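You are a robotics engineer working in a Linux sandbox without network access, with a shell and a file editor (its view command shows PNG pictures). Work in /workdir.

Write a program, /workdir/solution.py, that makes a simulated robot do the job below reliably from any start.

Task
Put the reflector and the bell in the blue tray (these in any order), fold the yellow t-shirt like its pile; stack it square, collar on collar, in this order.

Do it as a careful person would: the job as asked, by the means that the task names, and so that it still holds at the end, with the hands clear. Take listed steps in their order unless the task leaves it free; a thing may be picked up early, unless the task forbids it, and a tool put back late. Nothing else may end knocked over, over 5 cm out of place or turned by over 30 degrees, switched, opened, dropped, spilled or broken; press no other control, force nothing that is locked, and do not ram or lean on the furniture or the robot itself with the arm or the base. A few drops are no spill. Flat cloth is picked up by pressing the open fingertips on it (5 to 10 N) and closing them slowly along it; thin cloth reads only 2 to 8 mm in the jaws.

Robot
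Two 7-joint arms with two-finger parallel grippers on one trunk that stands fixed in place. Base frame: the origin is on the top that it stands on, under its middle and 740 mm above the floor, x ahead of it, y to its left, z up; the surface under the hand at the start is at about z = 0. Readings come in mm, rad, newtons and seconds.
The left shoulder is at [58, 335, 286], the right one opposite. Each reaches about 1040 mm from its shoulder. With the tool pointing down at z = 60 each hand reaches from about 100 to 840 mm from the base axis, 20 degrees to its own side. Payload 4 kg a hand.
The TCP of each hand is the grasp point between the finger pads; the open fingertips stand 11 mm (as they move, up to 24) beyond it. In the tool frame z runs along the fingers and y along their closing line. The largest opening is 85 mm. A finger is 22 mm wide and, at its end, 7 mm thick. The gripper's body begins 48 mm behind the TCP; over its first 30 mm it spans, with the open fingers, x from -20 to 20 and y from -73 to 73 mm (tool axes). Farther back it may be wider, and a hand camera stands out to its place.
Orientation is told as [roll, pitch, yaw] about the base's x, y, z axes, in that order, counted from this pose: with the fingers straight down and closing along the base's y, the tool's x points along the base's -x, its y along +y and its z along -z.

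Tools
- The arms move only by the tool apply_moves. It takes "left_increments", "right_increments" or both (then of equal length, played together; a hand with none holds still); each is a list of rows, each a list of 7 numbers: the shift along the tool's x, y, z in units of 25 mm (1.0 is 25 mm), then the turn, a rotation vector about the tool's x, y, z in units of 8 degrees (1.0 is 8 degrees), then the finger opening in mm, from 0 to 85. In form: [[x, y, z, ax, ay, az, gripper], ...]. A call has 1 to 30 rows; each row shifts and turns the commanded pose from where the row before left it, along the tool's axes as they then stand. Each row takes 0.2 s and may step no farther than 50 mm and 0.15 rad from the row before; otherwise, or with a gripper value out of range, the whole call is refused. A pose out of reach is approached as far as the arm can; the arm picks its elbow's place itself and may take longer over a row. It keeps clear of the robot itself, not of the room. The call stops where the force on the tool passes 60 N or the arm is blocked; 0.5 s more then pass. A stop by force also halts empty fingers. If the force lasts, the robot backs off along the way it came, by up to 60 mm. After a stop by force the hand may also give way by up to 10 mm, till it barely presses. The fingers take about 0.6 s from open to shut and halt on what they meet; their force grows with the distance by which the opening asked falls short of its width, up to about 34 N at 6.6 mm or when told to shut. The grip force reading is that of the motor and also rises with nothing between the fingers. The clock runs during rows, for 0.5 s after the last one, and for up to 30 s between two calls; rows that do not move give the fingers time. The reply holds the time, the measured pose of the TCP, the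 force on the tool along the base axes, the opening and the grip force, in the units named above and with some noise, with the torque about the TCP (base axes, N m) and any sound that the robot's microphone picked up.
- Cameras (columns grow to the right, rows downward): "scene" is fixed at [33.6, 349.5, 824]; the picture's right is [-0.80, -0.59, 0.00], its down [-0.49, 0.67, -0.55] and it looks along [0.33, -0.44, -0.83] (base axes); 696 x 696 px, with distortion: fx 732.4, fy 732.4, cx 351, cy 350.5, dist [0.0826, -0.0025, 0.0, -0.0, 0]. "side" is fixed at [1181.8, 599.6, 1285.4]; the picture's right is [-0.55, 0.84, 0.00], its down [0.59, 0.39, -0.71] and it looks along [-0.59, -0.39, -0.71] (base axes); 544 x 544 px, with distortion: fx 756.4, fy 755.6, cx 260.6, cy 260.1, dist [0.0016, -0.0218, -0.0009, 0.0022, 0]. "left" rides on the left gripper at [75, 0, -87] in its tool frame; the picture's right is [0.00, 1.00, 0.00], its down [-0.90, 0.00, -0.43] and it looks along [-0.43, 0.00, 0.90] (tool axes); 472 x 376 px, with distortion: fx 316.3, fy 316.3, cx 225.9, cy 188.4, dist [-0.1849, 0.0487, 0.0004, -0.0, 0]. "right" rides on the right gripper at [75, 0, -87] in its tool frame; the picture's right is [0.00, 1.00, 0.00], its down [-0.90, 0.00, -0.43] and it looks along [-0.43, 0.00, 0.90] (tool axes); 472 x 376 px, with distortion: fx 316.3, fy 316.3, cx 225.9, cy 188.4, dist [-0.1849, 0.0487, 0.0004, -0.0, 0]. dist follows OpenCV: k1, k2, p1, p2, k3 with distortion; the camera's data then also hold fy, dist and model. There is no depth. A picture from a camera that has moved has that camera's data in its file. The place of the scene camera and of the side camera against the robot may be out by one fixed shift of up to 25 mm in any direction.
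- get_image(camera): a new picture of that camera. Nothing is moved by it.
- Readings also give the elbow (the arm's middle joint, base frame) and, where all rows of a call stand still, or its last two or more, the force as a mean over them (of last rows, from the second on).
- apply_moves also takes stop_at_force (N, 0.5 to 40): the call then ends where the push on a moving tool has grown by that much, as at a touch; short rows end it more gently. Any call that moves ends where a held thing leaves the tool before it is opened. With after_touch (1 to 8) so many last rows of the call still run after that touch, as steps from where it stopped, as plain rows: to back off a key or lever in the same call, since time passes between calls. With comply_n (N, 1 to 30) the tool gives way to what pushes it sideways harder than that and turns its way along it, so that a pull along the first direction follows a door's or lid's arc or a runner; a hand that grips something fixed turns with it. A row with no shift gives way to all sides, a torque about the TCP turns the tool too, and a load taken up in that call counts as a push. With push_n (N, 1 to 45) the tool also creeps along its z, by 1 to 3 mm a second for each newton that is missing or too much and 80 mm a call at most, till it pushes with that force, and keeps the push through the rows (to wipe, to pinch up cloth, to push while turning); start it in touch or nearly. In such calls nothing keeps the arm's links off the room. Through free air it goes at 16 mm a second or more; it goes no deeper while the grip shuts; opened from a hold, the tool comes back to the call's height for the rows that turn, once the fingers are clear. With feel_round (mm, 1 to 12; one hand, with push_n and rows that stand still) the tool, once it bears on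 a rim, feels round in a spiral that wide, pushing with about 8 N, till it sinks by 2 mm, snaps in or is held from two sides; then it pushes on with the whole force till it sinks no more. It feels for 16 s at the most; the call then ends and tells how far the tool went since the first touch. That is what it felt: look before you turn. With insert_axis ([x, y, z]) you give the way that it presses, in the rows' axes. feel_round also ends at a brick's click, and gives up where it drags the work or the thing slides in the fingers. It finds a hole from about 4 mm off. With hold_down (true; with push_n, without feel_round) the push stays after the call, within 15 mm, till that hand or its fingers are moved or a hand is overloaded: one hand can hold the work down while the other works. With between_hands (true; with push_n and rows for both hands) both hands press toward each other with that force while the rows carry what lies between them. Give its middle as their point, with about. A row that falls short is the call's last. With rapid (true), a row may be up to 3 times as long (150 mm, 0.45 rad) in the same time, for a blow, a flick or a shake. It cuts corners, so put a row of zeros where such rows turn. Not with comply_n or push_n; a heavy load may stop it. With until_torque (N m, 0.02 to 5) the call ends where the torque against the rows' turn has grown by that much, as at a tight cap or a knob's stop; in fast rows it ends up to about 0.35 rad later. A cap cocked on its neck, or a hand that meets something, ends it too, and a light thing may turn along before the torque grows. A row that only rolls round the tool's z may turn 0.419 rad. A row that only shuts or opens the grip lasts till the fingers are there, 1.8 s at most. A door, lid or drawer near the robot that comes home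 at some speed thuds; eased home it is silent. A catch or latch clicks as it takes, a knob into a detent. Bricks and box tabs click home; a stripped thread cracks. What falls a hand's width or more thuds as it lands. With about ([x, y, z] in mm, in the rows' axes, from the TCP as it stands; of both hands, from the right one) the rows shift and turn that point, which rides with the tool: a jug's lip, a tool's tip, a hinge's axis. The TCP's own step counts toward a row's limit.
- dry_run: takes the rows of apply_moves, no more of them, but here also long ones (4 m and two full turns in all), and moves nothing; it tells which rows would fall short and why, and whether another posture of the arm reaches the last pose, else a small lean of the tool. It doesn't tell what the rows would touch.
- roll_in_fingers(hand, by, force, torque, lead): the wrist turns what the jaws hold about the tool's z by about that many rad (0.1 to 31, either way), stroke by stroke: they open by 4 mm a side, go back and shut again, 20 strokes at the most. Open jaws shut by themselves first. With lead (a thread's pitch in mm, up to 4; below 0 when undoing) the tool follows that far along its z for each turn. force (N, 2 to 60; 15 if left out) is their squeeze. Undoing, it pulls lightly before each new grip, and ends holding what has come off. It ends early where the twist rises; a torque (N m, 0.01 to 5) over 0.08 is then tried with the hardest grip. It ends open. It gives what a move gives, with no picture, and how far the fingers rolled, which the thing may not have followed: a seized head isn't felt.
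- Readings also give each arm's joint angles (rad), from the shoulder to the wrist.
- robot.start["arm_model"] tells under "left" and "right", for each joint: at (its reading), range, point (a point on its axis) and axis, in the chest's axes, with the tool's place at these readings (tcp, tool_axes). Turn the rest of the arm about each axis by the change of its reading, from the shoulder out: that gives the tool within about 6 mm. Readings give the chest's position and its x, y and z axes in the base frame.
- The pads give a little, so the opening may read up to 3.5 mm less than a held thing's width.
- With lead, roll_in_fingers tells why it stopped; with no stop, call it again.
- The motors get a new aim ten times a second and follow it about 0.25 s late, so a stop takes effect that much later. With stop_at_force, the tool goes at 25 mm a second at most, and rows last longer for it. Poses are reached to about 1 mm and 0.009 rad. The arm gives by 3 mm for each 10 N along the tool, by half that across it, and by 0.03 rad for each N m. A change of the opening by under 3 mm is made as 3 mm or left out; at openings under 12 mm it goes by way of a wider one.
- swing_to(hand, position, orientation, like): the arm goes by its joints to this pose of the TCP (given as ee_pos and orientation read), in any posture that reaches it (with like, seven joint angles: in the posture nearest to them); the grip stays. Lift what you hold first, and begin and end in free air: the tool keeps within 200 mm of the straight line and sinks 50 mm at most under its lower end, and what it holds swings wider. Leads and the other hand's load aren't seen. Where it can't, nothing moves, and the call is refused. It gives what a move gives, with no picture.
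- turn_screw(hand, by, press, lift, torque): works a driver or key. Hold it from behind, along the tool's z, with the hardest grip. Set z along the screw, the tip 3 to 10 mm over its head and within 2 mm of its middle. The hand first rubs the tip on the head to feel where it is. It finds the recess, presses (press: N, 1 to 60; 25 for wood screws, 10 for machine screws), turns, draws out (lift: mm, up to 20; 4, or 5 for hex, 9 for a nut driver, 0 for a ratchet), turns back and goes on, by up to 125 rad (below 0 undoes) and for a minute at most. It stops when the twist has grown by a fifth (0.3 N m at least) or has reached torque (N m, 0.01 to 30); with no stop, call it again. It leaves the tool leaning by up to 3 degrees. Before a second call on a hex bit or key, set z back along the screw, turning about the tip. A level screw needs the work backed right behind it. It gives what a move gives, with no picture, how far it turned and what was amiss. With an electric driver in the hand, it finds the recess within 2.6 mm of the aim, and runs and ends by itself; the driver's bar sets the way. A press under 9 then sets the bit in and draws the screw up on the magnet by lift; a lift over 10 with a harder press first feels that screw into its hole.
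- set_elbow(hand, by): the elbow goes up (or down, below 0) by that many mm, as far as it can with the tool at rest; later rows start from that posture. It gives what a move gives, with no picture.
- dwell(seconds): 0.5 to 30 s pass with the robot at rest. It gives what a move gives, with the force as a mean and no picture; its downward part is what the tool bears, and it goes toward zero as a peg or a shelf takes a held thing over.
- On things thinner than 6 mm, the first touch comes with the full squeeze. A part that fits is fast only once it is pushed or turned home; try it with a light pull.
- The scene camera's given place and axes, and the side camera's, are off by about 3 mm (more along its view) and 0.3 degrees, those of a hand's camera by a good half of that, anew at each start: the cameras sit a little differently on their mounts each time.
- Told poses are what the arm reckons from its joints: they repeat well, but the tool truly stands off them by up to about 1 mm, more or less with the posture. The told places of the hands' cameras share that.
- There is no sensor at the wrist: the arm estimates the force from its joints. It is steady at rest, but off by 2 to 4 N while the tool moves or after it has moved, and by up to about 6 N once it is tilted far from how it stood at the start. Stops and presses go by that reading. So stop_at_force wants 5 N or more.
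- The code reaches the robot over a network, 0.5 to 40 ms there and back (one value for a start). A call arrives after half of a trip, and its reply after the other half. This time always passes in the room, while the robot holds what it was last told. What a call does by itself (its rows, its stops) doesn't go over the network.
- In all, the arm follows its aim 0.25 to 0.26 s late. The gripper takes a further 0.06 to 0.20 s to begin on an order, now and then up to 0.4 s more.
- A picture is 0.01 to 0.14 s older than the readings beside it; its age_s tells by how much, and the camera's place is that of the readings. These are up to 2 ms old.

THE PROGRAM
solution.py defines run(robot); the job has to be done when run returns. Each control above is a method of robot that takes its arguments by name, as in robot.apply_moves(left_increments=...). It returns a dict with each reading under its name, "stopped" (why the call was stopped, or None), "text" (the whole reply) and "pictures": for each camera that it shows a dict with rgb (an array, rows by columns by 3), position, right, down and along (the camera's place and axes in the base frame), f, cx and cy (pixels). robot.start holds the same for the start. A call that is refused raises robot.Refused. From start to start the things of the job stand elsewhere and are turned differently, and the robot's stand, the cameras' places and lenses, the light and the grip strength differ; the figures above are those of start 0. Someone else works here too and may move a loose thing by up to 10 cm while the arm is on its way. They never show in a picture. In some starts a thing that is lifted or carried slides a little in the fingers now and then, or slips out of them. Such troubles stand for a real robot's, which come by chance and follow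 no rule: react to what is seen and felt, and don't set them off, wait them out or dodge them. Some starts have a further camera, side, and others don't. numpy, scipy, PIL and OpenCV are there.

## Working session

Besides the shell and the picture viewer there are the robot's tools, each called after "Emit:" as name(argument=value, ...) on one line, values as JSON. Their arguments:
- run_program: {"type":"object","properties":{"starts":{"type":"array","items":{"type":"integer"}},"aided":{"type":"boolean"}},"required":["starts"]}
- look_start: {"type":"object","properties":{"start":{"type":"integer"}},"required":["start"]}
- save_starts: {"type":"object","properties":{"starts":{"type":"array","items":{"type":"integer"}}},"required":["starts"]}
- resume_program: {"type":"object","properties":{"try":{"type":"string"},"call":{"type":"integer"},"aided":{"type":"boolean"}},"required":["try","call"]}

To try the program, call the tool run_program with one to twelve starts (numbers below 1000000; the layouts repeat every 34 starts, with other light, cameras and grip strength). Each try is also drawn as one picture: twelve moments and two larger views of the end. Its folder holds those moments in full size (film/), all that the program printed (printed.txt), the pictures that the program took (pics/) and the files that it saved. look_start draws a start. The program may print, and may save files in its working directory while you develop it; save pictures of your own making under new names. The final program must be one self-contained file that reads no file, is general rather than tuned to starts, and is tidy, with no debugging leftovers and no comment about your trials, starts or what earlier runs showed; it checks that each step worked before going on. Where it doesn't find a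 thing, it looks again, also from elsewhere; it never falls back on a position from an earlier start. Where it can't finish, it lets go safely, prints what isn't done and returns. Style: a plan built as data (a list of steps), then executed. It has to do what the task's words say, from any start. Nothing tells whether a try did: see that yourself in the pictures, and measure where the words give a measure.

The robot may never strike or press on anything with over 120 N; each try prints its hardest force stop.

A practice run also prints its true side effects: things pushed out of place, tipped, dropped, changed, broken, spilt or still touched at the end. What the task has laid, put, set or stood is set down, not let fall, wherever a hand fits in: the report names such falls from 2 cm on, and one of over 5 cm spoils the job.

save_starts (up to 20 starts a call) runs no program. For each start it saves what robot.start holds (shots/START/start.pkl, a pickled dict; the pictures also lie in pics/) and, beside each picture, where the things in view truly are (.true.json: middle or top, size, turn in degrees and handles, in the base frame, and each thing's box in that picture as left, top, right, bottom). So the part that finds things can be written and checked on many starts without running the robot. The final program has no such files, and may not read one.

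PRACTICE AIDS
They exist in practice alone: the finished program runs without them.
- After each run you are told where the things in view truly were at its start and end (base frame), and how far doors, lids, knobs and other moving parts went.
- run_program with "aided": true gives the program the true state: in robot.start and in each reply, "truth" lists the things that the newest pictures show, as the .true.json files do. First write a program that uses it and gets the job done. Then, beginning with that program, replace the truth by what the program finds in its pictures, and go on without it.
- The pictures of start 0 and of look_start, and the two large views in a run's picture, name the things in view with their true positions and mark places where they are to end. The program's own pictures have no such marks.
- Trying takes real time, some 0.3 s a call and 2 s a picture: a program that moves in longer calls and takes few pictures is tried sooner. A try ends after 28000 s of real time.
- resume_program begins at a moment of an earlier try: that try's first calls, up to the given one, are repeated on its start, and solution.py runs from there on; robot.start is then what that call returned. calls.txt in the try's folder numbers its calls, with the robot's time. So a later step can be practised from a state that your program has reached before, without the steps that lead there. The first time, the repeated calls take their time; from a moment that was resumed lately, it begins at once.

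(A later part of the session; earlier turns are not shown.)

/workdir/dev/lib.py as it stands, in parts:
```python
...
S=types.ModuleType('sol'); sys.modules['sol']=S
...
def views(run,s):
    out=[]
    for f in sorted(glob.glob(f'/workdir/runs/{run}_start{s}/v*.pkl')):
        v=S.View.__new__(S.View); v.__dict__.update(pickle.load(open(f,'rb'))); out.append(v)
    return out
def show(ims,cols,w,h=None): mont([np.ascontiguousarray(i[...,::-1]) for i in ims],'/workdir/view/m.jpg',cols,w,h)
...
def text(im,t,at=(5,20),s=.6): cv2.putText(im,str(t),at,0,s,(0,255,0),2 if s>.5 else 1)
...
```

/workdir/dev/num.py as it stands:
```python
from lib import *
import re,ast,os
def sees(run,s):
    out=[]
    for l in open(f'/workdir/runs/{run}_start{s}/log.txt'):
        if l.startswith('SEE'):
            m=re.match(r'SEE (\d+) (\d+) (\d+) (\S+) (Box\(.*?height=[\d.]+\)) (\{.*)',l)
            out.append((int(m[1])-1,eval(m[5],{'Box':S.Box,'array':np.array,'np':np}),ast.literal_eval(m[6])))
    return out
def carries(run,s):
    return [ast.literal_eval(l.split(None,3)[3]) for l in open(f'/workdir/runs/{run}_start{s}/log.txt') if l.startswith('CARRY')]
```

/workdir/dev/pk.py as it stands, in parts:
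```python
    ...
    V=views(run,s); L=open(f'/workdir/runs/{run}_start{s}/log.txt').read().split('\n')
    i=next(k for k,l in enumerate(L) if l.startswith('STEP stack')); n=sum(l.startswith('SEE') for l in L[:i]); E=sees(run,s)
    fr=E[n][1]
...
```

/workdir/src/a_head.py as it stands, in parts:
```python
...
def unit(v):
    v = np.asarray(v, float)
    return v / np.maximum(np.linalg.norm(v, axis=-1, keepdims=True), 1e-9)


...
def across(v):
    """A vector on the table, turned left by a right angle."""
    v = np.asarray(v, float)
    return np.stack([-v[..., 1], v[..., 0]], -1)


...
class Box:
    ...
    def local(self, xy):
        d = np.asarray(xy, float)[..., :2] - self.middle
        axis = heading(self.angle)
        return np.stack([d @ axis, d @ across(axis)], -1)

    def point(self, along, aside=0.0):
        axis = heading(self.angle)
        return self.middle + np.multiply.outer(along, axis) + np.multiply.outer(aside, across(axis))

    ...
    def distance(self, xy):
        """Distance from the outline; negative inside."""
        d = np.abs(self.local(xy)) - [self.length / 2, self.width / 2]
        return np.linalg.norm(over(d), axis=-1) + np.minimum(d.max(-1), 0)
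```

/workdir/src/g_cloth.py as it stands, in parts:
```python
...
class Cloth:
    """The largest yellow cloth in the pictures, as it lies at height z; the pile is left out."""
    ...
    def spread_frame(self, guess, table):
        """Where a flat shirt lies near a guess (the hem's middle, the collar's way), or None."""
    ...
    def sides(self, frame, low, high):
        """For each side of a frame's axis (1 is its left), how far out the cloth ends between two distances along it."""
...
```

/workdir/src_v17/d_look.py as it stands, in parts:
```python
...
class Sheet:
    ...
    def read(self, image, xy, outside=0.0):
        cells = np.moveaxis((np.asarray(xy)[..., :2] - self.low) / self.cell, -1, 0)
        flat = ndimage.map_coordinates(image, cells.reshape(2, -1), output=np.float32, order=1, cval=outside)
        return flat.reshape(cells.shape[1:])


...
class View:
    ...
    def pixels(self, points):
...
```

View /workdir/view/m.jpg

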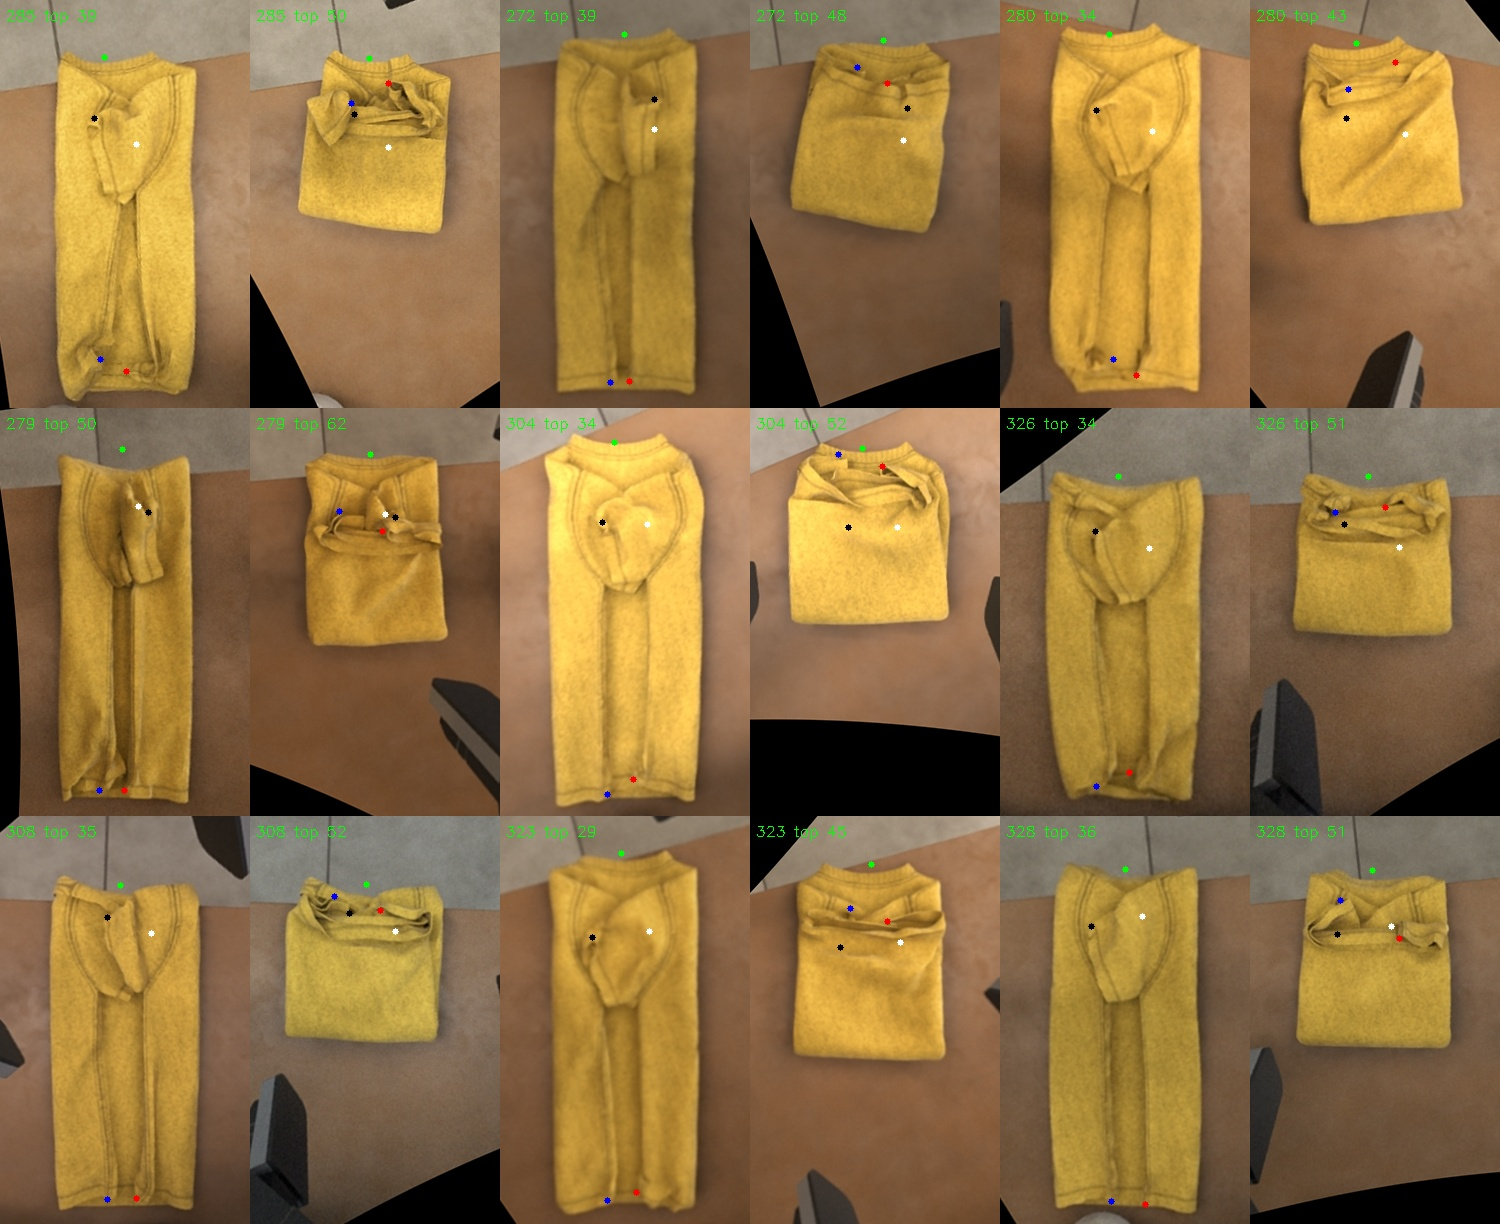

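```bash
cd /workdir/dev; export OMP_NUM_THREADS=1; cat > chain.py <<'E'
from num import *
from final import pile_truth
run=sys.argv[1]
for s in sys.argv[2:]:
    V=views(run,s); L=open(f'/workdir/runs/{run}_start{s}/log.txt').read().split('\n'); E=sees(run,s)
    idx=lambda key: sum(l.startswith('SEE') for l in L[:next(k for k,l in enumerate(L) if l.startswith(key))])
    try: n=idx('STEP stack'); n0=idx('STEP fold the shirt\'s left')-1
    except StopIteration: continue
    fr=E[n0+1][1]; out=[]
    for k,f,T in E[n0:n+1]:
        c=S.Cloth([V[k]],np.array(T['centre'][:2]),8.)
        try: sd=c.sides(fr,290,350); sd=(round(sd[1]),-round(sd[-1]))
        except Exception: sd=None
        try: sm=c.sides(fr,215,235); sm=(round(sm[1]),-round(sm[-1]))
        except Exception: sm=None
        out.append(f"neck {fr.local(T['neck']).round().astype(int).tolist()} mid{sm} chest{sd}")
    print(s,' | '.join(out))
    i=next(k for k,l in enumerate(L) if l.startswith('STEP stack')); C=ast.literal_eval(next(l for l in L[i:] if l.startswith('CARRY ')).split(None,3)[3])
    a,b=np.array(C['left'][:2]),np.array(C['right'][:2]); e=S.unit(a-b); T=E[n][2]; d=np.array(T['neck'][:2])-(a+b)/2
    c=S.Cloth([V[E[n][0]]],np.array(T['centre'][:2]),14.)
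    H=[ast.literal_eval(l[l.index('{'):]) for l in L[i:] if l.startswith('HANG')][:4]
    def lat(h): p,q=np.array(h['left'][:3]),np.array(h['right'][:3]); return round((np.array(h['neck'])-(p+q)/2)[:2]@S.unit((p-q)[:2]))
    print('     pinch: neck lateral %.0f along %.0f z %.0f'%(d@e,abs(d@S.across(e)),T['neck'][2]),'insets',[-round(float(c.distance(p[None])[0])) for p in (a,b)],'hang',[lat(h) for h in H],'L',[round(h['left'][2]-h['neck'][2]) for h in H[:2]],'lean',C['left'][4:6],C['right'][4:6],[np.degrees(H[1][h][4:]).round().tolist() for h in ('left','right')] if H else '')
E
python3 chain.py 018 285 272 280 279 304 326 308 323 328
```

```text
285 neck [398, 18] mid(200, -160) chest(207, -229) | neck [398, 20] mid(206, -157) chest(225, -228) | neck [394, 33] mid(85, -150) chest(88, -219) | neck [397, 20] mid(75, -90) chest(76, -90) | neck [396, 2] mid(85, -92) chest(78, -95)
     pinch: neck lateral 9 along 184 z -1 insets [12, 25] hang [21, 22, 18, 31] L [183, 184] lean [-12.0, -27.0] [-8.0, 21.0] [[-11.0, -19.0], [-46.0, 39.0]]
272 neck [428, 12] mid(157, -156) chest(223, -201) | neck [425, 13] mid(98, -153) chest(96, -199) | neck [425, 8] mid(88, -80) chest(89, -81) | neck [418, -3] mid(104, -77) chest(95, -83)
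     pinch: neck lateral -10 along 203 z 2 insets [10, 26] hang [-37, -24, -24, -23] L [199, 200] lean [-15.0, -34.0] [-1.0, 7.0] [[-20.0, -23.0], [-33.0, 41.0]]
280 neck [409, 19] mid(207, -154) chest(231, -216) | neck [407, 25] mid(98, -147) chest(96, -216) | neck [403, 18] mid(92, -88) chest(91, -89) | neck [392, 21] mid(92, -103) chest(93, -97)
     pinch: neck lateral 24 along 191 z 2 insets [25, 14] hang [37, 30, 26, 48] L [196, 199] lean [-9.0, -29.0] [-11.0, 20.0] [[-18.0, -28.0], [-36.0, 33.0]]
279 neck [413, -1] mid(152, -158) chest(206, -186) | neck [421, 7] mid(86, -155) chest(87, -183) | neck [419, -1] mid(73, -85) chest(76, -83) | neck [413, 1] mid(80, -91) chest(79, -85)
     pinch: neck lateral 5 along 210 z -10 insets [21, 18] hang [26, 34, 32, 46] L [224, 222] lean [-10.0, -28.0] [-4.0, 22.0] [[-3.0, -27.0], [-7.0, 40.0]]
304 neck [428, 10] mid(158, -161) chest(234, -222) | neck [422, 19] mid(99, -150) chest(100, -216) | neck [421, 12] mid(90, -94) chest(92, -94) | neck [413, 15] mid(103, -92) chest(106, -92)
     pinch: neck lateral 6 along 191 z 2 insets [20, 18] hang [3, 6, 8, 21] L [210, 212] lean [-36.0, -27.0] [-2.0, -15.0] [[-28.0, -45.0], [-2.0, 7.0]]
326 neck [382, 22] mid(202, -155) chest(216, -216) | neck [381, 20] mid(103, -148) chest(101, -211) | neck [382, 13] mid(99, -85) chest(98, -88) | neck [382, 14] mid(105, -91) chest(101, -88)
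     pinch: neck lateral 6 along 171 z -35 insets [16, 20] hang [20, 3, 16, 32] L [197, 187] lean [-20.0, -32.0] [0.0, -0.0] [[-17.0, -15.0], [-79.0, 67.0]]
308 neck [390, 8] mid(157, -162) chest(228, -187) | neck [390, 16] mid(97, -154) chest(95, -177) | neck [392, 9] mid(91, -87) chest(92, -87) | neck [393, 13] mid(112, -76) chest(112, -80)
     pinch: neck lateral -4 along 168 z -51 insets [17, 21] hang [-22, 3, -4, 3] L [214, 217] lean [-18.0, -33.0] [0.0, 0.0] [[-11.0, -20.0], [-46.0, 38.0]]
323 neck [422, 4] mid(153, -166) chest(229, -228) | neck [420, 10] mid(95, -155) chest(93, -221) | neck [418, 4] mid(86, -89) chest(87, -89) | neck [405, 3] mid(96, -87) chest(92, -87)
     pinch: neck lateral 0 along 214 z 2 insets [17, 21] hang [4, 3, 5, 4] L [228, 229] lean [-6.0, -22.0] [4.0, 6.0] [[-7.0, -13.0], [-18.0, 43.0]]
328 neck [406, 6] mid(157, -160) chest(192, -228) | neck [408, 10] mid(97, -154) chest(93, -225) | neck [408, 1] mid(91, -90) chest(87, -87) | neck [406, 5] mid(96, -94) chest(90, -90)
     pinch: neck lateral 4 along 192 z -19 insets [19, 22] hang [8, 11, 5, -3] L [210, 210] lean [-3.0, -30.0] [2.0, 15.0] [[-2.0, -15.0], [-15.0, 56.0]]
```

```bash
cd /workdir; cut -c1-330 runs/018_start298/log.txt | sed -n "/left side in/,\$p" | grep -v "^VIEW" | head -60; for s in 304 328 326; do echo == $s; grep -B4 -A1 TEXT runs/018_start$s/log.txt | cut -c1-520 | head -24; done
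```

```text
STEP fold the shirt's left side in
CARRY 65 3.2 {'left': [422.0, 342.0, 1.0, 182.0, -7.0, -0.0, 428.0, 115.0, 12.0, 182.0, -7.0, -0.0], 'right': [101.0, 268.0, 1.0, -193.0, -36.0, 9.0, 105.0, 157.0, 12.0, -193.0, -36.0, 9.0]}
66 apply_moves t 174.7 real 7 None [('l', [430.5, 342.2, 94.9], [0.0, -0.7, -0.9], 37.2), ('r', [143.2, 257.7, 93.2], [1.5, -2.5, -3.1], 36.9)] elb 105.0 78.0
67 apply_moves t 175.6 real 6 None [('l', [424.7, 341.7, 39.5], [-1.4, 1.3, -0.2], 37.2), ('r', [118.1, 264.8, 49.4], [0.7, -0.3, -3.6], 36.9)] elb 102.0 83.0
   TEXT ["right hand out of reach, approached as far as the arm can: row 2 (row 2: the arm would meet the robot's body; short by 12.0 mm and 0.0 rad)"] [[-0.38, 0.721, -0.506, 1.972, 0.496, 0.719, -0.473], [0.951, 1.087, -0.426, 1.234, -0.326, 0.991, -1.215]]
SETBACK Setback the move ended early: out of reach
68 apply_moves t 176.7 real 17 None [('l', [424.6, 341.9, 39.5], [-1.4, 1.4, -0.4], 0.0), ('r', [118.2, 264.7, 49.2], [0.4, -0.3, -3.3], 0.0)] elb 102.0 83.0
69 apply_moves t 177.7 real 16 None [('l', [424.5, 341.7, 29.7], [-1.6, 0.4, 2.2], 0.0), ('r', [118.2, 264.7, 49.3], [0.4, -0.3, -3.3], 0.0)] elb 101.0 83.0
70 apply_moves t 179.1 real 24 None [('l', [424.4, 341.8, 29.6], [-1.6, 0.4, 2.2], 0.0), ('r', [114.3, 265.2, 27.4], [-0.2, -3.2, -0.7], 0.0)] elb 101.0 89.0
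71 apply_moves t 181.8 real 29 None [('l', [438.7, 342.3, 143.6], [-1.0, 1.3, -0.6], 23.9), ('r', [185.6, 247.8, 139.2], [1.0, -0.8, -3.8], 23.9)] elb 100.0 74.0
72 apply_moves t 185.2 real 6 None [('l', [531.3, 414.4, 263.9], [1.3, 2.5, -0.9], 23.9), ('r', [217.6, 142.8, 512.2], [-0.4, 0.9, -1.2], 85.1)] elb 83.0 36.0
74 apply_moves t 189.2 real 5 None [('l', [329.2, 41.4, 443.2], [-1.6, 1.4, -0.4], 84.7), ('r', [511.3, -164.1, 404.1], [-0.8, 0.2, -1.9], 85.1)] elb 101.0 30.0
SEE 21 75 123612 0.0 Box(middle=array([ 90.89718262, 118.33616687]), angle=np.float64(0.028604677224378827), length=0, width=0, height=0.0) {'name': 'yellow t-shirt', 'centre': [320.0, 126.0, 1.0], 'corners': [[99.0, 256.0, 5.0], [111.0, -44.0, 10.0], [474.0, -46.0, 2.0], [433.0, 353.0, 2.0]], 'top_z': 34.0, 'own_corners': [[119
CARRY 75 3.0 {'left': [422.0, 346.0, 1.0, 182.0, -7.0, -0.0, 428.0, 113.0, 12.0, 182.0, -7.0, -0.0], 'right': [103.0, 268.0, 1.0, -193.0, -36.0, 9.0, 106.0, 157.0, 12.0, -193.0, -36.0, 9.0]}
76 apply_moves t 198.9 real 12 None [('l', [429.8, 346.8, 95.2], [-0.3, 0.5, -1.4], 36.1), ('r', [168.8, 252.9, 132.3], [0.1, -1.4, -1.9], 36.5)] elb 100.0 58.0
77 apply_moves t 199.9 real 1 None [('l', [429.7, 346.9, 95.1], [-0.4, 0.6, -1.4], 36.1), ('r', [145.1, 258.2, 94.8], [-0.1, -2.4, -1.3], 36.5)] elb 99.0 62.0
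78 apply_moves t 203.7 real 64 None [('l', [425.1, 345.5, 27.5], [-0.5, -0.8, 5.5], 3.0), ('r', [112.7, 267.7, 28.0], [0.5, -2.0, 3.2], 1.1)] elb 95.0 66.0
79 apply_moves t 206.6 real 57 None [('l', [432.0, 112.0, 35.7], [-0.4, 1.0, 1.7], 2.7), ('r', [120.4, 154.2, 30.8], [1.7, -1.4, 0.6], 1.1)] elb 102.0 90.0
80 apply_moves t 209.6 real 39 None [('l', [444.2, 113.4, 125.3], [0.1, 1.0, 0.6], 33.8), ('r', [175.0, 141.3, 111.3], [0.3, -0.5, -2.4], 34.6)] elb 101.0 74.0
CARRIED True
81 apply_moves t 215.5 real 11 None [('l', [532.9, 413.0, 264.6], [-0.2, 0.0, -1.2], 33.8), ('r', [214.0, 144.7, 510.8], [1.7, 0.9, -2.8], 85.1)] elb 75.0 36.0
SEE 22 82 96176 3.0 Box(middle=array([ 90.89718262, 118.33616687]), angle=np.float64(0.028604677224378827), length=0, width=0, height=0.0) {'name': 'yellow t-shirt', 'centre': [322.0, 104.0, 2.0], 'corners': [[89.0, 208.0, 9.0], [103.0, -37.0, 13.0], [473.0, -47.0, 3.0], [482.0, 218.0, -33.0]], 'top_z': 34.0, 'own_corners': [[11
STEP fold the shirt's right side in
CARRY 82 0.9 {'left': [440.0, -40.0, 1.0, 182.0, 0.0, -0.0, 435.0, 127.0, 12.0, 182.0, 0.0, -0.0], 'right': [112.0, -26.0, 1.0, -148.0, -13.0, -8.0, 108.0, 92.0, 12.0, -148.0, -13.0, -8.0]}
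83 apply_moves t 221.2 real 8 None [('l', [440.4, -40.5, 94.2], [-1.2, -0.8, 0.2], 36.9), ('r', [126.1, -15.9, 95.5], [2.2, -1.3, -1.3], 36.5)] elb 94.0 65.0
84 apply_moves t 225.1 real 76 None [('l', [440.2, -40.7, 28.2], [-2.4, 1.4, 6.9], 5.7), ('r', [115.0, -22.5, 27.4], [-0.3, -2.2, 3.9], 2.3)] elb 92.0 70.0
85 apply_moves t 227.3 real 56 None [('l', [435.4, 127.3, 37.0], [-0.4, -0.1, 1.3], 4.9), ('r', [113.3, 95.4, 35.3], [1.5, -0.9, -1.4], 2.3)] elb 95.0 73.0
86 apply_moves t 229.6 real 45 None [('l', [435.9, 127.7, 127.0], [-2.8, 0.8, 1.6], 33.4), ('r', [134.1, 107.6, 123.9], [0.6, -1.8, -2.7], 34.6)] elb 99.0 66.0
CARRIED True
87 apply_moves t 232.8 real 9 None [('l', [534.4, 413.1, 263.9], [-1.0, 0.2, 1.0], 33.4), ('r', [290.1, 141.8, 373.8], [0.3, -0.8, -1.3], 85.1)] elb 80.0 66.0
SEE 23 88 64516 0.0 Box(middle=array([ 90.89718262, 118.33616687]), angle=np.float64(0.028604677224378827), length=0, width=0, height=0.0) {'name': 'yellow t-shirt', 'centre': [323.0, 129.0, 6.0], 'corners': [[90.0, 195.0, 8.0], [100.0, 56.0, 4.0], [481.0, 44.0, -14.0], [482.0, 212.0, -36.0]], 'top_z': 39.0, 'own_corners': [[103
STEP fold the shirt in half
CARRY 88 13.5 {'left': [101.0, 185.0, 1.0, 195.0, -43.0, -12.0, 409.0, 188.0, 22.0, 189.0, -41.0, -23.0], 'right': [102.0, 73.0, 1.0, -105.0, 0.0, -0.0, 410.0, 76.0, 22.0, -105.0, 2.0, 7.0]}
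89 apply_moves t 237.4 real 6 None [('l', [151.6, 200.4, 94.0], [2.1, -0.2, -0.4], 39.5), ('r', [101.8, 73.7, 94.6], [0.8, 0.7, -0.5], 40.3)] elb 139.0 77.0
90 apply_moves t 241.2 real 68 None [('l', [112.2, 187.7, 27.1], [0.2, -3.8, 15.6], 8.0), ('r', [103.4, 74.9, 28.0], [0.0, 0.0, 5.4], 2.7)] elb 148.0 71.0
91 apply_moves t 244.1 real 84 None [('l', [425.0, 195.3, 37.9], [0.6, -1.1, 2.3], 3.0), ('r', [410.2, 72.6, 45.7], [-0.8, 0.2, -0.7], 2.7)] elb 140.0 104.0
92 apply_moves t 246.2 real 65 None [('l', [485.9, 231.4, 116.1], [0.8, 0.2, -0.5], 34.6), ('r', [407.3, 61.6, 135.3], [0.9, -2.0, -1.4], 33.4)] elb 115.0 109.0
CARRIED True
STEP stack the shirt on its pile
93 apply_moves t 249.3 real 23 None [('l', [538.5, 286.8, 264.6], [0.0, 1.2, 0.9], 34.6), ('r', [399.1, 124.9, 301.4], [0.6, 1.1, -1.0], 85.1)] elb 95.0 71.0
SEE 24 94 32332 0.0 Box(middle=array([ 95.76061825, 129.1655475 ]), angle=np.float64(0.00798111509891495), length=0, width=0, height=0.0) {'name': 'yellow t-shirt', 'centre': [394.0, 135.0, 10.0], 'corners': [[287.0, 61.0, 19.0], [479.0, 40.0, -15.0], [483.0, 207.0, -27.0], [318.0, 234.0, 12.0]], 'top_z': 55.0, 'own_corners': [[
95 apply_moves t 253.9 real 8 None [('l', [102.7, 808.3, 265.2], [-1.4, -0.1, 0.1], 34.6), ('r', [224.4, 366.3, 371.3], [0.0, 0.6, -0.5], 85.1)] elb 29.0 63.0
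CARRY 96 23.8 {'left': [313.0, 178.0, 4.0, 240.0, -22.0, -39.0, 203.0, 623.0, 56.0, 271.0, -30.0, -21.0], 'right': [314.0, 94.0, 4.0, -90.0, -0.0, 7.0, 238.0, 547.0, 56.0, -65.0, -22.0, 48.0]}
97 apply_moves t 261.8 real 11 None [('l', [338.2, 223.4, 96.5], [0.2, 0.4, 0.5], 56.2), ('r', [314.9, 86.0, 98.6], [1.2, -0.6, -0.8], 55.9)] elb 126.0 121.0
98 apply_moves t 266.3 real 114 None [('l', [319.2, 187.5, 28.2], [-0.1, -1.3, 6.0], 7.2), ('r', [313.5, 93.2, 32.8], [0.5, -1.0, 5.3], 8.4)] elb 145.0 115.0
99 apply_moves t 268.6 real 82 None [('l', [448.2, 194.7, 270.9], [1.2, -1.9, 0.7], 6.5), ('r', [443.6, 91.9, 278.5], [-0.3, 3.6, -2.1], 8.0)] elb 131.0 105.0
HANG 102 2 {'neck': [445.0, 124.0, 28.0], 'own_corners': [[484.0, 143.0, 131.0], [495.0, 234.0, 116.0], [434.0, 128.0, 134.0], [457.0, 143.0, 124.0]], 'top_z': 286.0, 'left': [443.56, 177.77, 254.53, 4.09, -0.22, -0.79], 'right': [443.4, 95.15, 254.72, -1.56, -0.01, 0.14]}
103 apply_moves t 273.4 real 164 None [('l', [56.2, 562.8, 298.4], [3.2, -2.8, 3.0], 6.5), ('r', [109.8, 468.7, 287.3], [-1.3, 3.2, -3.5], 7.6)] elb 28.0 118.0
104 apply_moves t 274.6 real 35 None [('l', [56.0, 562.6, 298.7], [3.0, -2.7, 2.4], 6.5), ('r', [109.7, 468.5, 286.9], [-2.5, 2.8, -3.5], 7.6)] elb 29.0 117.0
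HANG 107 4 {'neck': [46.0, 526.0, 53.0], 'own_corners': [[106.0, 553.0, 155.0], [97.0, 634.0, 155.0], [63.0, 523.0, 155.0], [75.0, 544.0, 155.0]], 'top_z': 314.0, 'left': [60.82, 552.76, 277.35, 4.57, 0.21, -0.43], 'right': [92.23, 481.39, 276.67, -1.54, -0.91, 0.67]}
SETBACK Setback apply_moves was refused: row 1 steps farther than a row can; nothing moved
108 apply_moves t 284.3 real 376 stopped in row 9 (right hand): the force on the tool changed by as much as was asked; the commanded pose now lies on the row's line, as far along as the tool got [('l', [55.4, 559.9, 85.0], [1.8, -0.4, 5.8], 6.5), ('r', [109.4, 469.1, 80.8], [-1.2, 1.1, 2.7], 7.6)] elb 59.0 136.0
109 apply_moves t 285.5 real 68 stopped in row 1 (left hand): the force on the tool changed by as much as was asked; the commanded pose now lies on the row's line, as far along as the tool got [('l', [55.4, 558.7, 80.7], [0.4, 0.8, 7.5], 6.5), ('r', [108.4, 469.4, 81.9], [-0.3, 0.8, 1.4], 7.6)] elb 58.0 135.0
110 apply_moves t 286.8 real 75 stopped in row 1 (right hand): the force on the tool changed by as much as was asked; the commanded pose now lies on the row's line, as far along as the tool got [('l', [55.1, 558.3, 82.8], [0.5, 1.5, 4.2], 6.5), ('r', [108.6, 469.9, 80.2], [0.2, 0.0, 1.6], 7.6)] elb 58.0 134.0
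111 apply_moves t 289.3 real 104 None [('l', [42.0, 586.5, 142.1], [-0.7, 0.0, 0.3], 30.4), ('r', [154.2, 435.3, 127.7], [1.3, -2.4, -2.1], 31.5)] elb 50.0 153.0
112 apply_moves t 292.7 real 22 None [('l', [101.6, 809.1, 263.9], [-0.7, 1.4, -1.6], 30.4), ('r', [385.4, 77.4, 305.1], [-0.1, 0.9, -0.7], 85.1)] elb 41.0 103.0
114 apply_moves t 293.4 real 1 None [('l', [101.5, 809.0, 264.0], [-0.7, 1.4, -1.6], 30.4), ('r', [385.3, 77.8, 304.9], [-0.1, 0.9, -0.8], 85.1)] elb 41.0 103.0
115 swing_to t 298.4 real 8 None [('l', [460.1, 329.8, 354.2], [-0.7, 0.3, 0.8], 30.4), ('r', [385.3, 77.8, 305.0], [-0.2, 1.0, -0.8], 85.1)] elb 8.0 103.0
116 swing_to t 301.2 real 4 None [('l', [460.1, 330.0, 354.0], [-0.7, 0.4, 0.9], 30.4), ('r', [460.0, -330.2, 354.3], [0.6, -0.5, -1.4], 85.1)] elb 8.0 7.0
117 apply_moves t 303.7 real 4 None [('l', [314.0, 633.3, 474.5], [-0.3, 0.7, 1.2], 85.1), ('r', [315.2, -634.0, 474.1], [-0.5, -0.9, -2.5], 85.1)] elb 7.0 7.0
== 304
53 apply_moves t 123.7 real 122 None [('l', [189.6, 85.7, 33.9], [0.7, -0.9, 1.5], 4.0), ('r', [74.3, -234.7, 30.1], [0.4, -1.9, 5.0], 2.5)] elb 108.0 27.0
54 apply_moves t 126.0 real 53 None [('l', [212.5, 77.1, 122.9], [0.5, -1.9, -1.4], 34.0), ('r', [120.3, -190.4, 109.3], [-0.7, -1.2, 0.5], 32.5)] elb 109.0 22.0
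CARRIED True
55 apply_moves t 128.8 real 28 None [('l', [212.3, 76.9, 122.2], [0.5, -2.0, -1.3], 34.0), ('r', [128.1, -182.3, 160.7], [-2.3, -3.5, 0.6], 32.5)] elb 109.0 159.0
   TEXT ['right hand out of reach, approached as far as the arm can: row 2 (row 2: the arm would meet the other arm; short by 32.0 mm and 0.0 rad)'] [[0.38, 0.525, -0.696, 2.051, 0.209, 0.895, 0.726], [0.323, 0.668, -0.874, 2.08, 0.188, 1.295, -2.887]]
56 apply_moves t 130.6 real 3 None [('l', [224.7, 72.3, 173.3], [0.0, -0.3, -1.3], 85.2), ('r', [132.2, -179.2, 168.5], [-1.4, -3.7, 0.1], 32.5)] elb 121.0 145.0
--
HANG 174 9 {'neck': [214.0, -46.0, 23.0], 'own_corners': [[186.0, -101.0, 19.0], [215.0, -23.0, 19.0], [249.0, -100.0, 21.0], [256.0, -98.0, 10.0]], 'top_z': 58.0, 'left': [389.85, -91.8, 13.89, 4.4, -0.54, 0.05], 'right': [360.82, -171.33, 16.19, -5.02, -0.34, 0.85]}
175 apply_moves t 387.6 real 76 None [('l', [448.7, -96.9, 119.6], [1.4, -0.6, 0.5], 33.5), ('r', [396.2, -260.8, 104.3], [0.1, 2.1, 1.0], 34.5)] elb 52.0 53.0
CARRIED True
176 apply_moves t 388.8 real 4 None [('l', [467.8, -98.5, 155.5], [1.9, -1.0, -1.1], 33.5), ('r', [416.4, -312.0, 164.9], [-0.8, 2.2, 1.2], 34.5)] elb 22.0 46.0
   TEXT ['left hand out of reach, approached as far as the arm can: row 2 (row 2: joint 6 at its end (1 is at the shoulder); short by 17.0 mm and 0.0 rad)'] [[0.627, 1.302, -0.398, 0.223, 0.042, 2.054, -2.066], [-0.576, 0.766, -0.216, 1.674, -0.475, 1.415, -1.258]]
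177 swing_to t 393.1 real 13 None [('l', [467.9, -98.2, 155.4], [1.9, -1.0, -1.1], 33.5), ('r', [460.5, -330.0, 354.6], [-1.5, -0.8, -0.1], 34.5)] elb 23.0 6.0
--
189 apply_moves t 439.7 real 141 None [('l', [308.4, -50.3, 28.1], [0.2, -0.4, 6.8], 3.5), ('r', [156.2, -207.1, 27.9], [-2.9, -1.6, 8.3], 3.2)] elb 92.0 66.0
190 apply_moves t 441.6 real 95 None [('l', [350.7, -34.5, 242.7], [1.9, 0.0, -0.5], 3.5), ('r', [212.1, -224.9, 240.1], [-1.3, -1.4, 1.1], 2.8)] elb 40.0 36.0
191 apply_moves t 444.4 real 129 stopped in row 3 (left hand): the force on the tool changed by as much as was asked; the commanded pose now lies on the row's line, as far along as the tool got [('l', [373.1, -1.9, 248.6], [-1.1, -4.0, -0.7], 3.5), ('r', [184.7, -260.8, 240.7], [-0.5, 1.5, 0.4], 2.8)] elb 29.0 43.0
192 apply_moves t 447.4 real 127 None [('l', [393.2, -4.8, 316.3], [1.7, -3.2, -0.1], 3.5), ('r', [273.6, -283.4, 298.0], [-0.6, 3.0, 1.3], 2.8)] elb 15.0 48.0
   TEXT ['left hand out of reach, approached as far as the arm can: row 12 (row 12: the arm would meet the other arm; short by 13.0 mm and 0.0 rad)'] [[0.733, 0.4, -0.086, 1.326, 0.04, 1.419, -2.04], [0.621, 0.38, -0.36, 1.92, 0.506, 1.78, -0.101]]
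193 apply_moves t 448.1 real 31 None [('l', [385.5, -2.1, 309.1], [-0.1, -2.8, -0.2], 3.5), ('r', [260.8, -278.3, 287.2], [0.0, 0.8, 2.9], 2.8)] elb 16.0 50.0
   TEXT ['left hand out of reach, approached as far as the arm can: row 1 (row 1: the arm would meet the other arm; short by 15.0 mm and 0.0 rad)'] [[0.738, 0.386, -0.089, 1.368, 0.038, 1.391, -2.049], [0.63, 0.394, -0.37, 1.939, 0.469, 1.758, -0.105]]
SETBACK Setback the move ended early: out of reach
--
195 apply_moves t 460.7 real 133 stopped in row 2 (left hand): the force on the tool changed by as much as was asked; the commanded pose now lies on the row's line, as far along as the tool got [('l', [384.7, -4.9, 33.9], [-0.6, -1.4, 4.1], 4.0), ('r', [260.5, -277.9, 74.1], [-1.3, 3.8, 0.4], 2.5)] elb 18.0 70.0
== 328
176 apply_moves t 369.3 real 168 None [('l', [455.7, 343.1, 27.0], [1.3, 0.7, 5.1], 8.1), ('r', [420.0, 179.5, 30.0], [-0.5, -0.1, 6.8], 7.1)] elb 78.0 11.0
177 apply_moves t 371.0 real 96 None [('l', [391.3, 363.2, 242.8], [1.0, -4.6, -0.8], 7.6), ('r', [360.5, 180.3, 246.1], [-0.3, 5.2, -2.2], 6.9)] elb 39.0 13.0
178 apply_moves t 372.1 real 78 stopped in row 1 (right hand): the held thing left the tool; the commanded pose is now the measured one [('l', [395.5, 384.7, 243.4], [-1.0, -1.2, 0.9], 7.6), ('r', [358.1, 160.2, 245.4], [0.2, 0.5, -1.8], 0.0)] elb 39.0 10.0
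179 apply_moves t 374.1 real 63 None [('l', [426.8, 379.2, 402.4], [1.5, -0.5, -0.4], 7.1), ('r', [402.0, 162.2, 396.9], [-0.4, 0.1, -1.1], 0.0)] elb 20.0 7.0
   TEXT ['right hand out of reach, approached as far as the arm can: row 5 (row 5: joint 6 at its end (1 is at the shoulder); short by 9.0 mm and 0.0 rad)'] [[-0.717, 0.122, -0.325, 1.494, -0.325, 1.539, -0.742], [0.958, 0.864, -0.028, 0.22, 0.023, 2.053, 0.485]]
180 apply_moves t 374.8 real 22 None [('l', [426.5, 378.3, 401.9], [0.5, 0.4, 0.0], 7.1), ('r', [402.0, 162.4, 397.5], [-0.3, 0.1, -1.4], 0.0)] elb 19.0 7.0
   TEXT ['right hand out of reach, approached as far as the arm can: row 1 (row 1: joint 6 at its end (1 is at the shoulder); short by 6.0 mm and 0.0 rad)'] [[-0.724, 0.117, -0.321, 1.504, -0.339, 1.532, -0.738], [0.958, 0.869, -0.026, 0.204, 0.023, 2.061, 0.485]]
SETBACK Setback the move ended early: out of reach
== 326
264 apply_moves t 656.1 real 100 None [('l', [403.7, 92.6, 35.8], [-0.9, 1.1, -1.2], 3.7), ('r', [104.8, 131.1, 32.1], [-1.4, -0.7, 3.2], 2.8)] elb 10.0 152.0
265 apply_moves t 658.4 real 70 None [('l', [415.6, 92.6, 125.9], [-2.0, 0.0, -1.6], 34.4), ('r', [164.7, 135.3, 112.5], [-0.5, -0.6, 0.4], 34.1)] elb 11.0 135.0
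CARRIED True
266 apply_moves t 659.6 real 28 None [('l', [443.7, 118.2, 188.3], [-1.9, 2.3, -1.3], 34.4), ('r', [164.3, 135.4, 112.0], [-0.5, -0.6, 0.2], 85.2)] elb 11.0 135.0
   TEXT ['left hand out of reach, approached as far as the arm can: row 3 (row 3: the arm would meet the other arm; short by 4.0 mm and 0.0 rad)'] [[0.546, 0.487, 0.127, 1.627, -0.127, 1.131, -0.354], [0.654, 1.012, -0.695, 1.367, -0.04, 1.241, -1.511]]
267 apply_moves t 660.3 real 16 None [('l', [443.6, 118.0, 188.3], [-1.4, 1.9, -1.7], 34.4), ('r', [174.1, 136.3, 127.7], [-2.1, -2.3, 1.2], 85.2)] elb 11.0 136.0
   TEXT ['right hand out of reach, approached as far as the arm can: row 1 (row 1: the arm would meet the other arm; short by 16.0 mm and 0.0 rad)'] [[0.548, 0.487, 0.127, 1.627, -0.126, 1.133, -0.356], [0.639, 1.004, -0.717, 1.332, -0.026, 1.288, -1.525]]
268 swing_to t 667.3 real 156 None [('l', [443.6, 118.1, 188.2], [-1.5, 1.9, -1.8], 34.4), ('r', [460.4, -330.3, 354.4], [-0.9, 0.6, -0.1], 85.2)] elb 11.0 7.0
--
CARRY 294 25.6 {'left': [58.0, 49.0, 1.0, 178.0, -37.0, 1.0, 364.0, 37.0, 22.0, 170.0, 32.0, 26.0], 'right': [57.0, 163.0, 1.0, -32.0, -13.0, 8.0, 367.0, 155.0, 22.0, -32.0, -13.0, 8.0]}
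295 apply_moves t 722.0 real 20 None [('l', [309.8, 106.2, 247.4], [-1.3, 0.9, -1.1], 40.3), ('r', [71.6, 153.4, 95.9], [0.4, -0.7, 1.3], 39.7)] elb 26.0 124.0
296 apply_moves t 724.1 real 6 None [('l', [102.6, 46.5, 94.6], [-1.7, 1.9, -1.7], 40.3), ('r', [71.6, 153.3, 95.9], [0.3, -0.7, 1.4], 39.7)] elb 71.0 124.0
297 apply_moves t 725.0 real 10 None [('l', [72.8, 47.6, 41.4], [1.8, 1.4, -6.1], 40.3), ('r', [58.2, 160.7, 41.6], [-5.6, -0.6, 5.5], 39.7)] elb 89.0 118.0
   TEXT ["left hand out of reach, approached as far as the arm can: row 2 (row 2: the arm would meet the robot's body; short by 5.0 mm and 0.0 rad)"] [[0.674, 0.801, -0.382, 2.178, -0.457, 0.642, -0.539], [1.061, 0.815, -0.569, 1.808, 0.36, 0.52, 0.831]]
SETBACK Setback the move ended early: out of reach
--
SEE 57 307 69552 33.0 Box(middle=array([ 49.18951155, 104.1829745 ]), angle=np.float64(-0.026505262013748174), length=0, width=0, height=0.0) {'name': 'yellow t-shirt', 'centre': [280.0, 98.0, 9.0], 'corners': [[47.0, 168.0, 5.0], [50.0, 21.0, 12.0], [460.0, 11.0, 5.0], [470.0, 167.0, 3.0]], 'top_z': 38.0, 'own_corners': [[58.0, 61.0, 19.0], [81.0, 105.0, 12.0], [369.0, 116.0, 10.0], [408.0, 85.0, 13.0]], 'lies_open': 0.46, 'neck': [467.0, 96.0, -19.0]}
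CARRY 307 25.8 {'left': [59.0, 47.0, 1.0, 179.0, -37.0, 1.0, 363.0, 34.0, 22.0, 171.0, 32.0, 26.0], 'right': [56.0, 164.0, 1.0, -31.0, -13.0, 8.0, 366.0, 158.0, 22.0, -31.0, -19.0, 12.0]}
308 apply_moves t 748.0 real 16 None [('l', [102.1, 46.3, 93.4], [-2.2, 0.1, -0.4], 40.0), ('r', [70.2, 155.9, 93.4], [-0.6, 0.1, 0.8], 40.9)] elb 70.0 135.0
309 apply_moves t 748.9 real 11 None [('l', [72.4, 45.7, 42.1], [-1.0, 0.1, -0.3], 40.0), ('r', [60.9, 161.6, 39.9], [0.6, 2.6, 1.1], 40.9)] elb 87.0 131.0
   TEXT ["left hand out of reach, approached as far as the arm can: row 2 (row 2: the arm would meet the robot's body; short by 4.0 mm and 0.0 rad)"] [[0.688, 0.796, -0.374, 2.173, -0.461, 0.649, -0.553], [1.018, 0.841, -0.627, 1.803, 0.433, 0.532, 0.787]]
SETBACK Setback the move ended early: out of reach
```

```bash
cd /workdir; for s in 285 326 312; do echo == $s; grep -B8 -A3 "bell is not" runs/018_start$s/log.txt | cut -c1-230; done
```

```text
== 285
VIEW 12 left
33 apply_moves t 70.2 real 3 None [('l', [373.0, -77.2, 173.4], [-0.6, 0.7, 0.8], 84.8), ('r', [538.5, -287.2, 264.4], [0.4, -0.3, -0.7], 85.1)] elb 74.0 12.0
VIEW 13 left
35 apply_moves t 73.3 real 5 None [('l', [374.6, -136.1, 111.5], [1.3, 1.3, 1.3], 84.8), ('r', [538.5, -287.4, 264.5], [0.4, -0.3, -0.8], 85.1)] elb 31.0 12.0
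VIEW 14 left
37 apply_moves t 74.6 real 2 None [('l', [374.8, -135.9, 74.0], [1.9, 1.6, 1.2], 70.7), ('r', [538.5, -287.5, 264.4], [0.4, -0.3, -0.8], 85.1)] elb 32.0 12.0
38 apply_moves t 77.0 real 3 None [('l', [374.6, -135.7, 26.4], [0.1, 1.5, 2.5], 70.7), ('r', [538.5, -287.4, 264.4], [0.4, -0.2, -0.8], 85.1)] elb 32.0 12.0
39 apply_moves t 78.6 real 2 None [('l', [374.7, -135.7, 26.5], [0.1, 1.5, 2.7], 0.0), ('r', [538.5, -287.5, 264.4], [0.3, -0.2, -0.7], 85.1)] elb 32.0 12.0
SETBACK Setback the bell is not in the fingers
40 apply_moves t 80.9 real 5 None [('l', [374.7, -135.6, 144.8], [0.5, 0.9, 0.5], 24.0), ('r', [538.5, -287.4, 264.4], [0.3, -0.5, -0.7], 85.1)] elb 30.0 12.0
41 apply_moves t 83.2 real 3 None [('l', [212.0, -82.1, 233.2], [0.2, 1.3, -0.3], 85.1), ('r', [538.4, -287.3, 264.3], [0.4, -0.4, -0.7], 85.1)] elb 22.0 12.0
VIEW 15 left
== 326
VIEW 12 left
32 apply_moves t 63.5 real 3 None [('l', [325.9, -227.4, 173.1], [-1.7, 1.7, -1.6], 85.2), ('r', [538.4, -289.0, 404.2], [-1.4, -0.2, 0.0], 85.2)] elb 87.0 14.0
VIEW 13 left
34 apply_moves t 67.8 real 6 None [('l', [331.3, -290.5, 111.1], [-2.0, -0.1, -2.6], 85.2), ('r', [538.4, -289.0, 404.1], [-1.4, -0.5, 0.1], 85.2)] elb 12.0 14.0
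VIEW 14 left
36 apply_moves t 69.1 real 2 None [('l', [331.2, -290.5, 73.4], [-0.3, 1.8, -1.6], 71.3), ('r', [538.4, -289.0, 404.1], [-1.4, -0.4, 0.0], 85.2)] elb 11.0 14.0
37 apply_moves t 71.5 real 5 None [('l', [331.2, -290.4, 26.0], [-1.0, 1.1, -0.9], 71.3), ('r', [538.4, -289.1, 404.1], [-1.4, -0.3, 0.0], 85.2)] elb 11.0 14.0
38 apply_moves t 73.1 real 2 None [('l', [331.3, -290.5, 26.3], [-1.0, 1.0, -0.8], 0.0), ('r', [538.4, -289.0, 404.1], [-1.4, -0.3, 0.0], 85.2)] elb 11.0 14.0
SETBACK Setback the bell is not in the fingers
39 apply_moves t 75.4 real 4 None [('l', [331.3, -290.5, 143.4], [-2.4, -0.2, -1.6], 23.9), ('r', [538.4, -289.0, 404.1], [-1.3, -0.4, -0.2], 85.2)] elb 10.0 14.0
40 apply_moves t 78.2 real 5 None [('l', [159.6, -133.3, 173.2], [-1.7, 0.6, -1.6], 85.2), ('r', [538.4, -289.0, 404.1], [-1.4, -0.4, 0.1], 85.2)] elb 39.0 14.0
VIEW 15 left
== 312
VIEW 12 right
32 apply_moves t 58.6 real 4 None [('l', [512.1, 165.4, 403.5], [-0.6, -1.0, 1.5], 85.2), ('r', [317.9, -770.0, 173.8], [-1.4, 0.0, -0.4], 84.8)] elb 27.0 51.0
VIEW 13 right
34 apply_moves t 61.8 real 5 None [('l', [512.1, 165.4, 403.5], [-0.6, -0.9, 1.6], 85.2), ('r', [377.6, -770.9, 112.6], [-1.9, 1.6, -1.1], 84.8)] elb 27.0 88.0
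VIEW 14 right
36 apply_moves t 63.1 real 2 None [('l', [512.1, 165.4, 403.6], [-0.6, -0.9, 1.6], 85.2), ('r', [377.7, -770.4, 74.5], [-2.2, 2.1, -2.0], 70.7)] elb 27.0 92.0
37 apply_moves t 65.5 real 4 None [('l', [512.1, 165.4, 403.5], [-0.5, -0.8, 1.7], 85.2), ('r', [377.1, -770.5, 27.4], [-0.1, 1.6, 0.0], 70.7)] elb 27.0 93.0
38 apply_moves t 67.0 real 3 None [('l', [512.1, 165.4, 403.5], [-0.6, -0.9, 1.6], 85.2), ('r', [377.4, -770.7, 27.8], [-0.1, 1.3, -0.2], 0.0)] elb 27.0 92.0
SETBACK Setback the bell is not in the fingers
39 apply_moves t 69.3 real 5 None [('l', [512.2, 165.4, 403.5], [-0.4, -0.9, 1.6], 85.2), ('r', [390.1, -778.2, 144.0], [-1.7, 0.7, -3.3], 24.0)] elb 27.0 86.0
40 apply_moves t 71.5 real 4 None [('l', [512.1, 165.4, 403.5], [-0.5, -0.8, 1.7], 85.2), ('r', [211.2, -682.5, 233.8], [-0.7, 1.2, -2.3], 84.8)] elb 27.0 32.0
VIEW 15 right
```

```bash
cd /workdir/dev; export OMP_NUM_THREADS=1; cat > sp.py <<'E'
# sp.py RUN_start ...: spread shirt's upper part in its frame
from num import *
def spread(run,s):
    V=views(run,s); L=open(f'/workdir/runs/{run}_start{s}/log.txt').read().split('\n'); E=sees(run,s)
    for i,(k,f,T) in enumerate(E):
        if T['lies_open']>.85 and np.linalg.norm(f.local((np.array(T['own_corners'][0])+T['own_corners'][1])/2))<90:
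            try: c=S.Cloth([V[k]],np.array(T['centre'][:2]),5.)
            except Exception: continue
            fr=c.spread_frame(f,S.Box(np.zeros(2),0,1e4,1e4))
            if fr: return V[k],fr,T,c
if __name__=='__main__':
  ims=[]; W=500
  for a in sys.argv[1:]:
    r=spread(*a.split('_start'))
    if not r: print('none',a); continue
    v,fr,T,c=r; al=np.linspace(460,180,280); b=np.linspace(250,-250,W)
    P=np.dstack([fr.point(al[:,None]+0*b[None],b[None]+0*al[:,None]),np.full((len(al),W),5.)])
    im=cv2.remap(v.rgb,v.pixels(P).astype(np.float32),None,cv2.INTER_CUBIC)
    n=fr.local(T['neck']); cv2.circle(im,(int(250-n[1]),int(460-n[0])),3,(255,0,0),-1); cv2.line(im,(250,200),(250,280),(0,0,255)); text(im,f'{a[-3:]} {n.round()}',s=.5); ims.append(im)
  show(ims,3,W,280)
E
python3 sp.py $(for s in 285 298 272 280 279 304 326 317 308 323 328 312; do echo 018_start$s; done)
```

```text
none 018_start298
none 018_start280
```

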